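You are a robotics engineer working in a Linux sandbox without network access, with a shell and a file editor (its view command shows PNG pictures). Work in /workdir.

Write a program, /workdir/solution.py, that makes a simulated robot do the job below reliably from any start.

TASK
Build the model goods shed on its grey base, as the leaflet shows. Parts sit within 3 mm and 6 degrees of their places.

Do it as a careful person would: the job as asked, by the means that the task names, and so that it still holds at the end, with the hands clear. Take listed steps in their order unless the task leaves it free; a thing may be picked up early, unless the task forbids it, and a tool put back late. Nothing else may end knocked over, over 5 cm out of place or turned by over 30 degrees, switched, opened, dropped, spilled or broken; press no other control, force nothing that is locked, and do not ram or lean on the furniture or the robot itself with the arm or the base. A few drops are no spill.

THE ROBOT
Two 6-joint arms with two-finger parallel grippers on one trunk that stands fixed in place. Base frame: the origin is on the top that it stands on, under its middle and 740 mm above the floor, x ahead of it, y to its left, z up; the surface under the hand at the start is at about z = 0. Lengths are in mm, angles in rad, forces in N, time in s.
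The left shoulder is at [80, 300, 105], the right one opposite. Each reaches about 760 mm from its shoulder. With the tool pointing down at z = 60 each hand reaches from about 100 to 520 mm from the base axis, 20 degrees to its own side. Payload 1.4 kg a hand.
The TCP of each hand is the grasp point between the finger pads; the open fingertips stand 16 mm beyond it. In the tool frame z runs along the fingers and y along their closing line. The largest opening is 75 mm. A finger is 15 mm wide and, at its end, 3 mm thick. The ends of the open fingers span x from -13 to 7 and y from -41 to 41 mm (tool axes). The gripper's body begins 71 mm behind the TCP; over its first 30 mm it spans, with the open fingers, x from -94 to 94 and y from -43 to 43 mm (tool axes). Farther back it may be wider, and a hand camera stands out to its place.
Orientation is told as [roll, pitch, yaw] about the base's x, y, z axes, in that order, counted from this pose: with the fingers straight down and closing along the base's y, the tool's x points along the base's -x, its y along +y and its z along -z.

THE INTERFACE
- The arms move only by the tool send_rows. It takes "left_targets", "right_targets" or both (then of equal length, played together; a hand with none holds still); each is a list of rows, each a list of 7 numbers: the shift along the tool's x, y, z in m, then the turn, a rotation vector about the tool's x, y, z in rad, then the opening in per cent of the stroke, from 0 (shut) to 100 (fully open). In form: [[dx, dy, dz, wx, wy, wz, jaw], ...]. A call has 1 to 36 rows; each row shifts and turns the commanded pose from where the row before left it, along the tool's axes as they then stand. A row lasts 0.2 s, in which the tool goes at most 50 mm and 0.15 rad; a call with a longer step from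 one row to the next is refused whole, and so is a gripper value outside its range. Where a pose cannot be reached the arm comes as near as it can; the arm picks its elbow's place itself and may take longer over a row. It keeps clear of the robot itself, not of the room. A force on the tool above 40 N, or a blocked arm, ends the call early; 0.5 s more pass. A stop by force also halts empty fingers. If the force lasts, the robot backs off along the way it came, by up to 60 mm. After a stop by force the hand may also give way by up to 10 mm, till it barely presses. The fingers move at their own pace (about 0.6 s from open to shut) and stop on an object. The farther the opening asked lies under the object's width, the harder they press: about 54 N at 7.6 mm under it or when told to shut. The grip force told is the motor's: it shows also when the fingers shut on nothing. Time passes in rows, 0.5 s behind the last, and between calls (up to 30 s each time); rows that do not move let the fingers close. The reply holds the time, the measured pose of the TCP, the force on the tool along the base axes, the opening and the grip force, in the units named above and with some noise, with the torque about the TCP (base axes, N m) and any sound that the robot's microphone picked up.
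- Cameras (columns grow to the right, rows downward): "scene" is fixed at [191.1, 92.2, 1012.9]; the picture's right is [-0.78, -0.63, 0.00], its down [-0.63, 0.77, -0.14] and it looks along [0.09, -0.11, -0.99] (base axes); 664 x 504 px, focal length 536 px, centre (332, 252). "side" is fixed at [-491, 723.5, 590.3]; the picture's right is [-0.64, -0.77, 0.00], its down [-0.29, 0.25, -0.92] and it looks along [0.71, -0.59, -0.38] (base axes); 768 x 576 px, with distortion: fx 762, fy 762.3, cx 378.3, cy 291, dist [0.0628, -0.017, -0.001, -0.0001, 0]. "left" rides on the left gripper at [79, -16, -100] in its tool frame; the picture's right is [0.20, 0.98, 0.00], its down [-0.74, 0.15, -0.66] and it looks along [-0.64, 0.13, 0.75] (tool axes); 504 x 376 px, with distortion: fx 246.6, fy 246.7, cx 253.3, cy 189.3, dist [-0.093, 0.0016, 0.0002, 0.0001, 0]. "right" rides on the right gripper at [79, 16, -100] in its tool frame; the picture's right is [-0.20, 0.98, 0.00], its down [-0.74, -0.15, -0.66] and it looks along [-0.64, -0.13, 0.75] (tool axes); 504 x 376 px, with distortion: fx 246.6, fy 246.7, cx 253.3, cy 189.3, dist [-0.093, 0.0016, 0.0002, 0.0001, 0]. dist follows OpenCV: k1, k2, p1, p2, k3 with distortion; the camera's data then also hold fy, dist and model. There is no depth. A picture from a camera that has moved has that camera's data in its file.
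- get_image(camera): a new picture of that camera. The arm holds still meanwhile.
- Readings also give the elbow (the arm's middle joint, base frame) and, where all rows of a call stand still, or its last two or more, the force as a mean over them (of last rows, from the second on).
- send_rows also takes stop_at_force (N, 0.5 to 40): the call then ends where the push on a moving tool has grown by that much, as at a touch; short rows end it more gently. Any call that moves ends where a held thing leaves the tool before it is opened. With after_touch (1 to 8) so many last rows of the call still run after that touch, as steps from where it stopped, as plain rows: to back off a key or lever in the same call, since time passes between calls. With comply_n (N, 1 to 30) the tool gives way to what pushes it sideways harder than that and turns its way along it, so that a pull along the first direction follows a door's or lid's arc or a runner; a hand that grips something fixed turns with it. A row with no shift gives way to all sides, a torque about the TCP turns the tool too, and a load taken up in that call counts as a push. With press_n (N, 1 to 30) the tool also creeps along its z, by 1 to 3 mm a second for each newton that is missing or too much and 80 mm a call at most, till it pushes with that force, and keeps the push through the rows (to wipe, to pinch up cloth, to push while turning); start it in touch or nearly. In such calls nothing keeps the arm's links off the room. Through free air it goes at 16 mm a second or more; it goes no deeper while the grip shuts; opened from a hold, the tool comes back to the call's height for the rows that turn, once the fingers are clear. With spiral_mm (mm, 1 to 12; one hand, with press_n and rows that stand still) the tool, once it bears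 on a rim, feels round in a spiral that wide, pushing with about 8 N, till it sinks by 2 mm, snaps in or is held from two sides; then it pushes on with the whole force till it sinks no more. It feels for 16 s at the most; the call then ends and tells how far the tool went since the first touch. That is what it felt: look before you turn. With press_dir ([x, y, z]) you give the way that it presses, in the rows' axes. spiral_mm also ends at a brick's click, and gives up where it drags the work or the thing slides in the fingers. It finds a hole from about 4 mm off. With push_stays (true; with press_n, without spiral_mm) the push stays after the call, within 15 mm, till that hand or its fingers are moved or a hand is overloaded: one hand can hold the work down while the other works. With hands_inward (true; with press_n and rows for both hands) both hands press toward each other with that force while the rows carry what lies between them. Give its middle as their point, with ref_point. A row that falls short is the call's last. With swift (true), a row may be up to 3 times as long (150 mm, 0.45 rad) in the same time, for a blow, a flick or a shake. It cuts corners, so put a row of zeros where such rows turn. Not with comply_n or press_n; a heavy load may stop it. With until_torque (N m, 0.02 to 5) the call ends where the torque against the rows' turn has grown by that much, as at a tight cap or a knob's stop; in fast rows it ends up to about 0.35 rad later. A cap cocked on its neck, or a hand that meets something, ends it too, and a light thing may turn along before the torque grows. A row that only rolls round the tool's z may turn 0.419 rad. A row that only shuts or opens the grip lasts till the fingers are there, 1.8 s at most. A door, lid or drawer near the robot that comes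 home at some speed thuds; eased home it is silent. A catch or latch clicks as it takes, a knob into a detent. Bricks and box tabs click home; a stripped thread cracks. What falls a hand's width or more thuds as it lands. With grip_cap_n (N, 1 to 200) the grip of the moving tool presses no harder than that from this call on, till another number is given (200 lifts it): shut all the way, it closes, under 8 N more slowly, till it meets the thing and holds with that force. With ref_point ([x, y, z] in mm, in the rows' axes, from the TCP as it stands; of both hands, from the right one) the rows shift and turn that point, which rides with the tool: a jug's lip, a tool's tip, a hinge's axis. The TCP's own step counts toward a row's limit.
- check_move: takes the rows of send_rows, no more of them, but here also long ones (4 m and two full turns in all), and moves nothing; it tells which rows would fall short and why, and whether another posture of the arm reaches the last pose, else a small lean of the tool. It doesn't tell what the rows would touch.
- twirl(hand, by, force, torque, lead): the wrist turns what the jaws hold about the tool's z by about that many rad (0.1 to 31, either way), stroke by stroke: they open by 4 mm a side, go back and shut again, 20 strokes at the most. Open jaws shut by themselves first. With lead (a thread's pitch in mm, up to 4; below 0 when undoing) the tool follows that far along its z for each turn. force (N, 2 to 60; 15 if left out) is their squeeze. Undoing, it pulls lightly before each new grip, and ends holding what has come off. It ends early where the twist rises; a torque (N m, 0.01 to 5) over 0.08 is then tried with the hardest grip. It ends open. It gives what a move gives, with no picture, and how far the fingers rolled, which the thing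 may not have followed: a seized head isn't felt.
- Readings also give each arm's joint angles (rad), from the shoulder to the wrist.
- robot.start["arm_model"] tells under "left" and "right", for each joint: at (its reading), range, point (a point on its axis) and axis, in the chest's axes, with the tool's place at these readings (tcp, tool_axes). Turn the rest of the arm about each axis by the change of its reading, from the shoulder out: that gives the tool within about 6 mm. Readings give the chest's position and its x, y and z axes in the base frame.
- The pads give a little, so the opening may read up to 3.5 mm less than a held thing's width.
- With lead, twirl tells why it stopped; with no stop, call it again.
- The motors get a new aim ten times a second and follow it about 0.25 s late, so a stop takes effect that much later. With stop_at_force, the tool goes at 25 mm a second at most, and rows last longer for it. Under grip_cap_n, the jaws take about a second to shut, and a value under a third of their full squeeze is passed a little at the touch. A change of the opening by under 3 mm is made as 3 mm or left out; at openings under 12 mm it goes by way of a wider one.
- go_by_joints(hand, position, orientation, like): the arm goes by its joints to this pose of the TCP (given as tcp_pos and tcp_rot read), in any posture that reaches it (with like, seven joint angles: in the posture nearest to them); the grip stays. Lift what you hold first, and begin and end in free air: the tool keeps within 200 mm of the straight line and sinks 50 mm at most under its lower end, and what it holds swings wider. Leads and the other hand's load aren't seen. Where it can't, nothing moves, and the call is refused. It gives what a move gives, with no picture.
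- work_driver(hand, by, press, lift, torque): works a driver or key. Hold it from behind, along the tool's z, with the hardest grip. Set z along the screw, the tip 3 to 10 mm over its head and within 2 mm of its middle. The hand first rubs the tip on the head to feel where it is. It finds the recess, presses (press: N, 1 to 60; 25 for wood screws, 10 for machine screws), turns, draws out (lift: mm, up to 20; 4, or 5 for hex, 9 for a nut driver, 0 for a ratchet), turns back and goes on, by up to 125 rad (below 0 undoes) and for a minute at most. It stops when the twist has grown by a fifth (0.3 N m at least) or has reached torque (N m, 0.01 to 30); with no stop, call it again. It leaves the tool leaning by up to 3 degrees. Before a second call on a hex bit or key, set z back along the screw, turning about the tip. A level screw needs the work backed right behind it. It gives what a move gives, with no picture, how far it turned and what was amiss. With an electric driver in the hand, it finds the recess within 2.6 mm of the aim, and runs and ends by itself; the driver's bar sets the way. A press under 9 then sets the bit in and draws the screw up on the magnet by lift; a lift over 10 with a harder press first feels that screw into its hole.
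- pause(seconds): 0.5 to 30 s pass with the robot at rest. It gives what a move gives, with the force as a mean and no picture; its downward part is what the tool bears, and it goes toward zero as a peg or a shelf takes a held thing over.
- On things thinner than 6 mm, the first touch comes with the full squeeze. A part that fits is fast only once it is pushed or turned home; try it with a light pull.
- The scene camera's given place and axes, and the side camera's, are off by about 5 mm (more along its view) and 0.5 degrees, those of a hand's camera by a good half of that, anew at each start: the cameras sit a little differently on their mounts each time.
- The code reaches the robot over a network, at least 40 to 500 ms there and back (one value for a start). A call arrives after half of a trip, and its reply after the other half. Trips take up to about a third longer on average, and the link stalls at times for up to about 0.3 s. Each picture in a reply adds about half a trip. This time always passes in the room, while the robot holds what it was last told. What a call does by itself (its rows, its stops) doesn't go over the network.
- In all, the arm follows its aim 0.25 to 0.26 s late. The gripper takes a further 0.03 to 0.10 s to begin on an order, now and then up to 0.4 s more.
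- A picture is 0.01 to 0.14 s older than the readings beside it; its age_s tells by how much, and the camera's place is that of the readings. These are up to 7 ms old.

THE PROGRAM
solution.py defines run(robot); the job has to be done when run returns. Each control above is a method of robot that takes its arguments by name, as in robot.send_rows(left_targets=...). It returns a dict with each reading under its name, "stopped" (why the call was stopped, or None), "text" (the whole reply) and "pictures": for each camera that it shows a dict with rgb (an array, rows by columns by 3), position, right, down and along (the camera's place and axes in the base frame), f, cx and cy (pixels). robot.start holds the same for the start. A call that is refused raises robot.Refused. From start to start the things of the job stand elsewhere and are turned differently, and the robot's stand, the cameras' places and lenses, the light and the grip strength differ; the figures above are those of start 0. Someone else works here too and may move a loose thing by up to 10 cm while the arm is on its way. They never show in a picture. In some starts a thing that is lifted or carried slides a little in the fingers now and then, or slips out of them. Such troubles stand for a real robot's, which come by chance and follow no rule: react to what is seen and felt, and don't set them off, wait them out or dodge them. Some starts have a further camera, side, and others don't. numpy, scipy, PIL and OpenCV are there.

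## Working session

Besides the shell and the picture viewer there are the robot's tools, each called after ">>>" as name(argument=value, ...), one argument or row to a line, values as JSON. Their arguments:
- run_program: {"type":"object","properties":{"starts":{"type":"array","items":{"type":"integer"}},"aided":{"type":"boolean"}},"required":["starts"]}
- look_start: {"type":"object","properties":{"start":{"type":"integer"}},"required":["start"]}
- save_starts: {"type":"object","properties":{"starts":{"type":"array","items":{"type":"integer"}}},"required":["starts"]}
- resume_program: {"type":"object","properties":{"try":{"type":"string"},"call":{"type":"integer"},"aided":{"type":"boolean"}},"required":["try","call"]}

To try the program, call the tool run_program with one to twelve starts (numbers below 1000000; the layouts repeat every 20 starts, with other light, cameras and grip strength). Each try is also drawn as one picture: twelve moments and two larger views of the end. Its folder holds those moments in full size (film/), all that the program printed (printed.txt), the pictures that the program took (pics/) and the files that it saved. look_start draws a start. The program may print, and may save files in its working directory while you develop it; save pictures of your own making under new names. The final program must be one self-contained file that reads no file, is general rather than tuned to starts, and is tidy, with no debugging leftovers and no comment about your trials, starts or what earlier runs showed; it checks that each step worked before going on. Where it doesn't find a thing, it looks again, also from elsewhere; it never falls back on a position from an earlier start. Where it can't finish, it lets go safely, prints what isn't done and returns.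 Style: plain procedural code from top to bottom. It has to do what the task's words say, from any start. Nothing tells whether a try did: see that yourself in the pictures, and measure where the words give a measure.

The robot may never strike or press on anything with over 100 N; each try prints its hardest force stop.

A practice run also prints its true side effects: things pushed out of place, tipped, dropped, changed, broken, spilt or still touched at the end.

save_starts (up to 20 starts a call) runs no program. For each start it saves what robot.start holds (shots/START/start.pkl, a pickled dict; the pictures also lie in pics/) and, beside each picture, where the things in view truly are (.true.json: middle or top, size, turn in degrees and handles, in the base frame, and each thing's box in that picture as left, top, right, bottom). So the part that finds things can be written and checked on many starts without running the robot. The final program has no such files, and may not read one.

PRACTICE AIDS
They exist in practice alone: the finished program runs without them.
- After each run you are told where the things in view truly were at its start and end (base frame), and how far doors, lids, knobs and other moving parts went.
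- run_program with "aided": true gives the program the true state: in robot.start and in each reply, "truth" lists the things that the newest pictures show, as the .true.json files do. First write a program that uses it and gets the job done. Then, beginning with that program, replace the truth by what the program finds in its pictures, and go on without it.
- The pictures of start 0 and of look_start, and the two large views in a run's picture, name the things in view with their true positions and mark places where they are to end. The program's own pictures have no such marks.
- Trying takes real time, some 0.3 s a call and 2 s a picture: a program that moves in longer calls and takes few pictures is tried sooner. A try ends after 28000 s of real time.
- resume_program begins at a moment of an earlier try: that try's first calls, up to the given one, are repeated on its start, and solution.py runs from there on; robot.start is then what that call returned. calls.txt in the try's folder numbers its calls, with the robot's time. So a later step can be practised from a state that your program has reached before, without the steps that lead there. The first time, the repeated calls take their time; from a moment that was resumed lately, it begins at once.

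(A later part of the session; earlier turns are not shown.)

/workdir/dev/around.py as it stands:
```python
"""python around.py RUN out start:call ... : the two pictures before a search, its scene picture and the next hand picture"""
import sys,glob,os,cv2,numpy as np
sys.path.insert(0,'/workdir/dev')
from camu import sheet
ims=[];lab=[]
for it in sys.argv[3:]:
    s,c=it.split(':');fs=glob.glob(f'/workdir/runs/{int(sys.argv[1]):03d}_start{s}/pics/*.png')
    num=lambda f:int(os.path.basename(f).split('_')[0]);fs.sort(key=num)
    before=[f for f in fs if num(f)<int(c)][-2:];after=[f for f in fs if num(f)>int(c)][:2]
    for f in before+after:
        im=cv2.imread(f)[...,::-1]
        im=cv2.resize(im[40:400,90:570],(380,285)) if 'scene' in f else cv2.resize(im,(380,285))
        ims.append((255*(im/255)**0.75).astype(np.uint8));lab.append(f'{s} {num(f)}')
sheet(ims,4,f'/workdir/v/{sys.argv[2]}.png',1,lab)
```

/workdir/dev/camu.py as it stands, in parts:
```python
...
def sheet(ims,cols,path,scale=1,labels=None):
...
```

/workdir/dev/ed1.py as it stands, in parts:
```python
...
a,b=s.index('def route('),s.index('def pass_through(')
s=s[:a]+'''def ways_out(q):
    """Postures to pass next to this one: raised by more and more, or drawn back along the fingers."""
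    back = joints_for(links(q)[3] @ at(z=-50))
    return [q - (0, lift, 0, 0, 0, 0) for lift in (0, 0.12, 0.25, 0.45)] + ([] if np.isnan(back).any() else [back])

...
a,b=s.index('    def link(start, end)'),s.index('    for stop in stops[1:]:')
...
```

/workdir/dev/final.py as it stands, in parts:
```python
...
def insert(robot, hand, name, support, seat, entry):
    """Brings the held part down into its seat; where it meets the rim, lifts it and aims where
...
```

View /workdir/v/a.png

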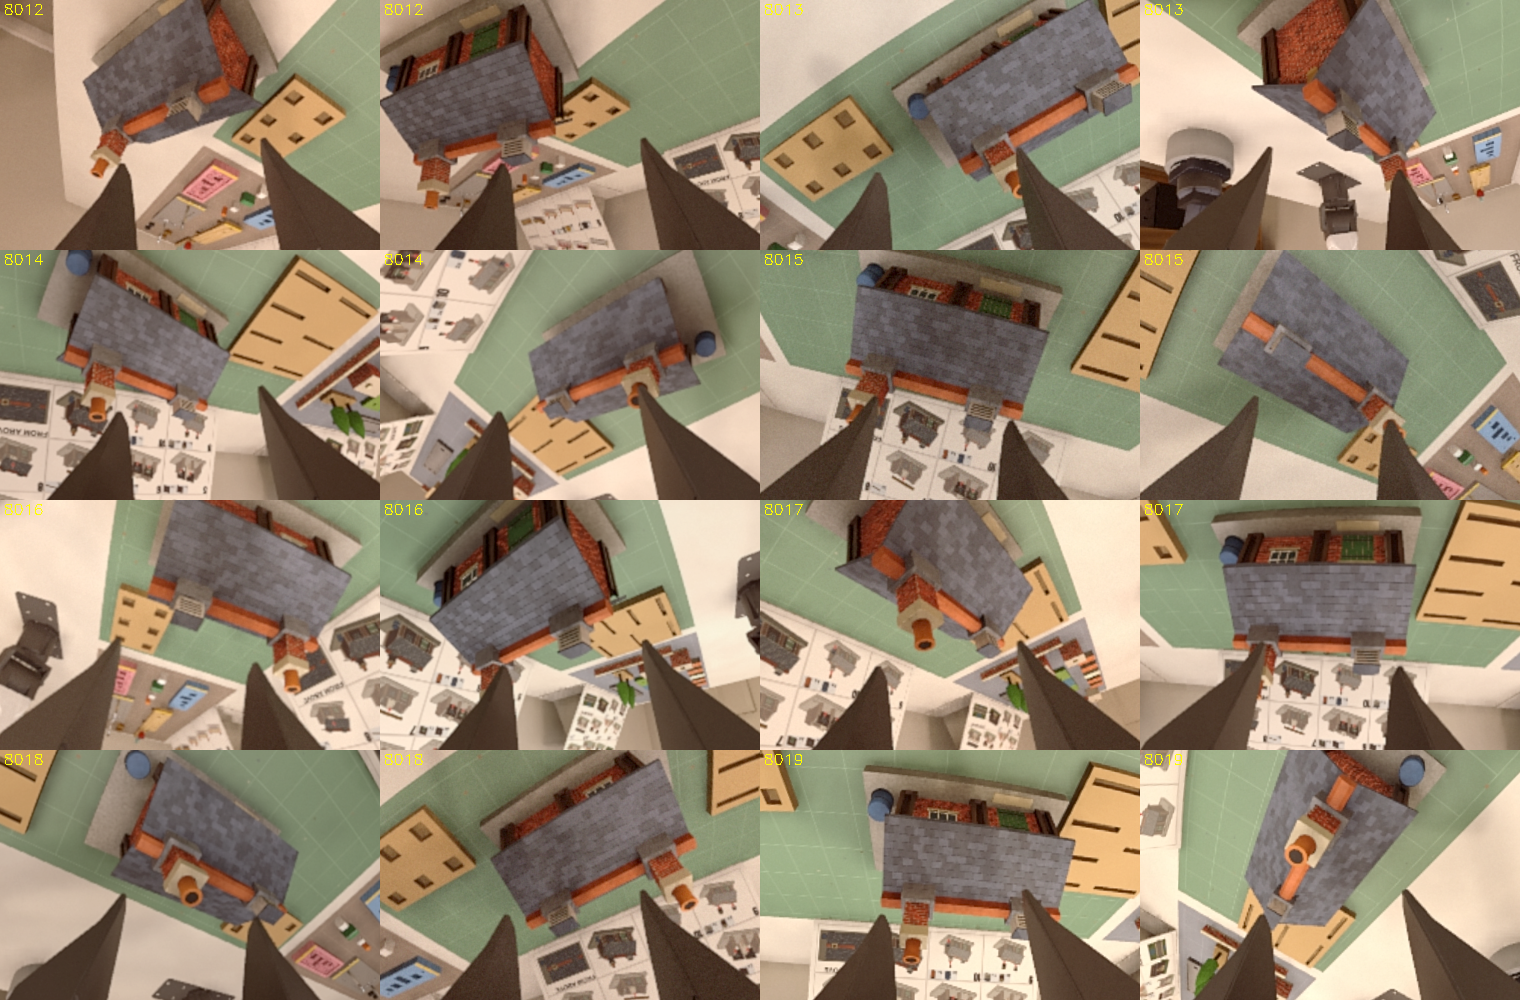

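View /workdir/v/b.png

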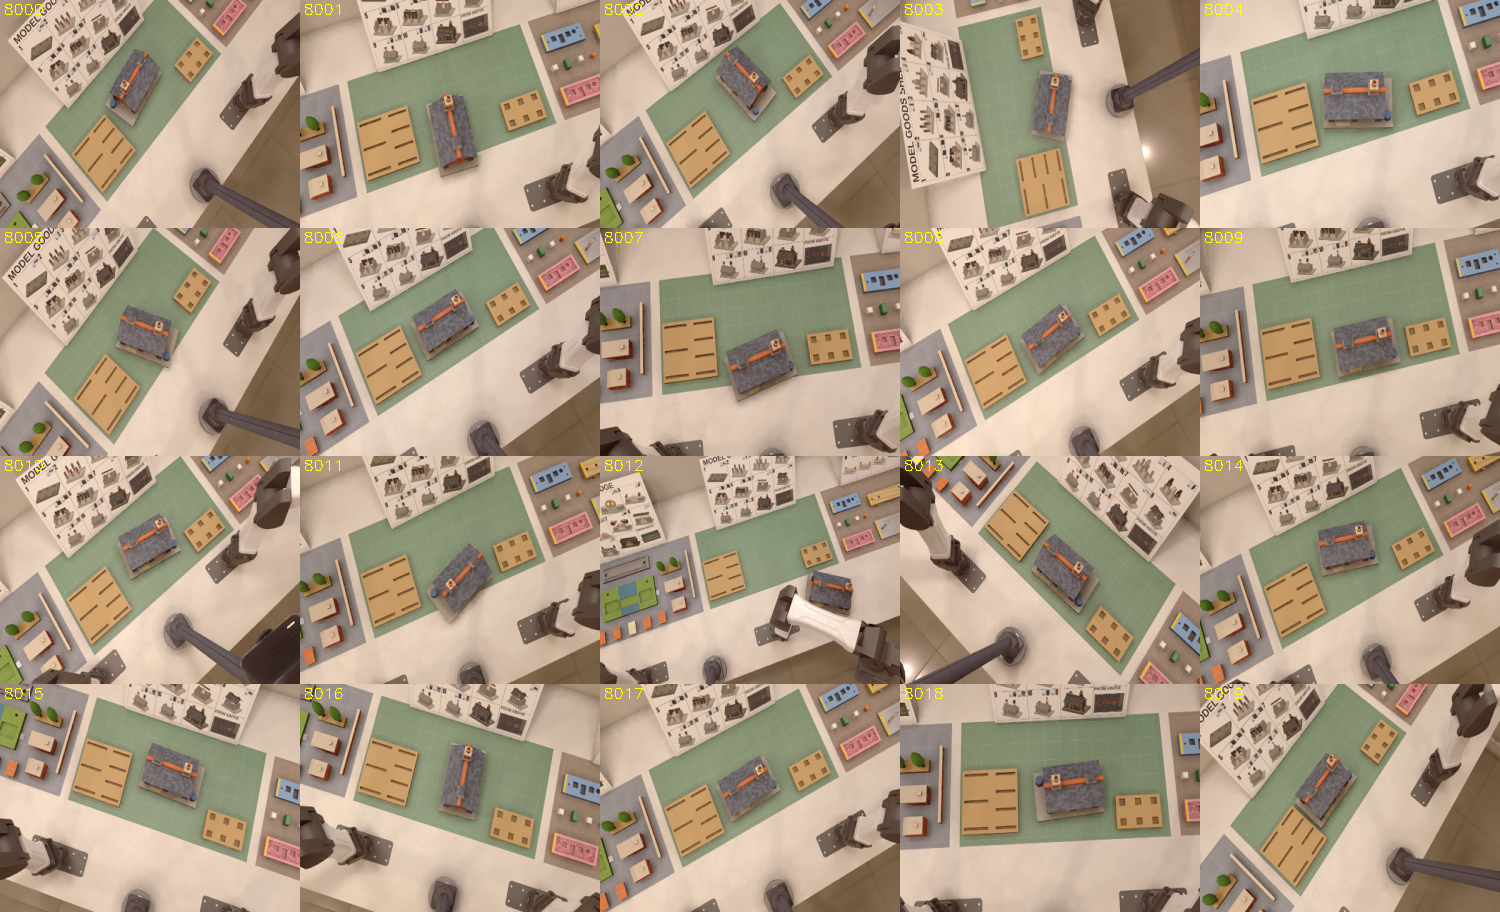

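```bash
cd /workdir; python dev/around.py 64 a 8015:466 8017:59; python - <<'E'
import sys,glob,os,cv2,numpy as np
sys.path.insert(0,'/workdir/dev')
from camu import sheet
fs=sorted(glob.glob('/workdir/runs/064_start8019/film/*.png'))[:6]
ims=[cv2.resize(cv2.imread(f)[100:380,190:470,::-1],(250,250),interpolation=cv2.INTER_AREA) for f in fs]
sheet(ims,6,'/workdir/v/b.png',1,[os.path.basename(f)[:-4] for f in fs])
E
```

```text
(no output)
```

View /workdir/v/a.png

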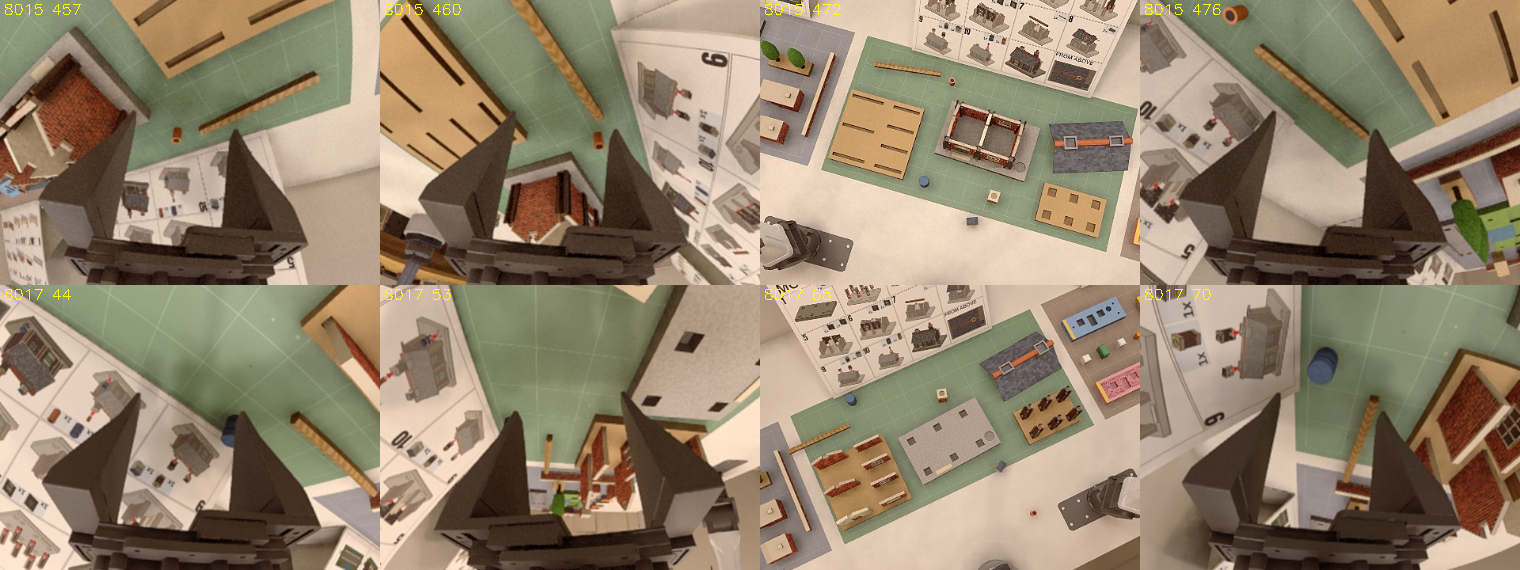

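View /workdir/v/b.png

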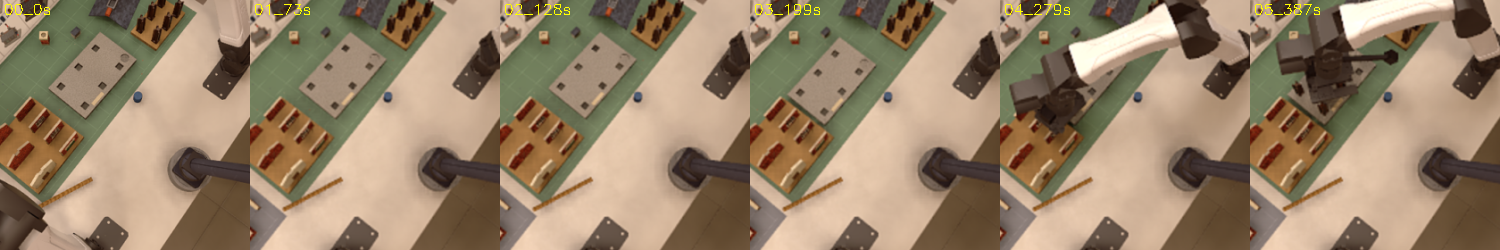

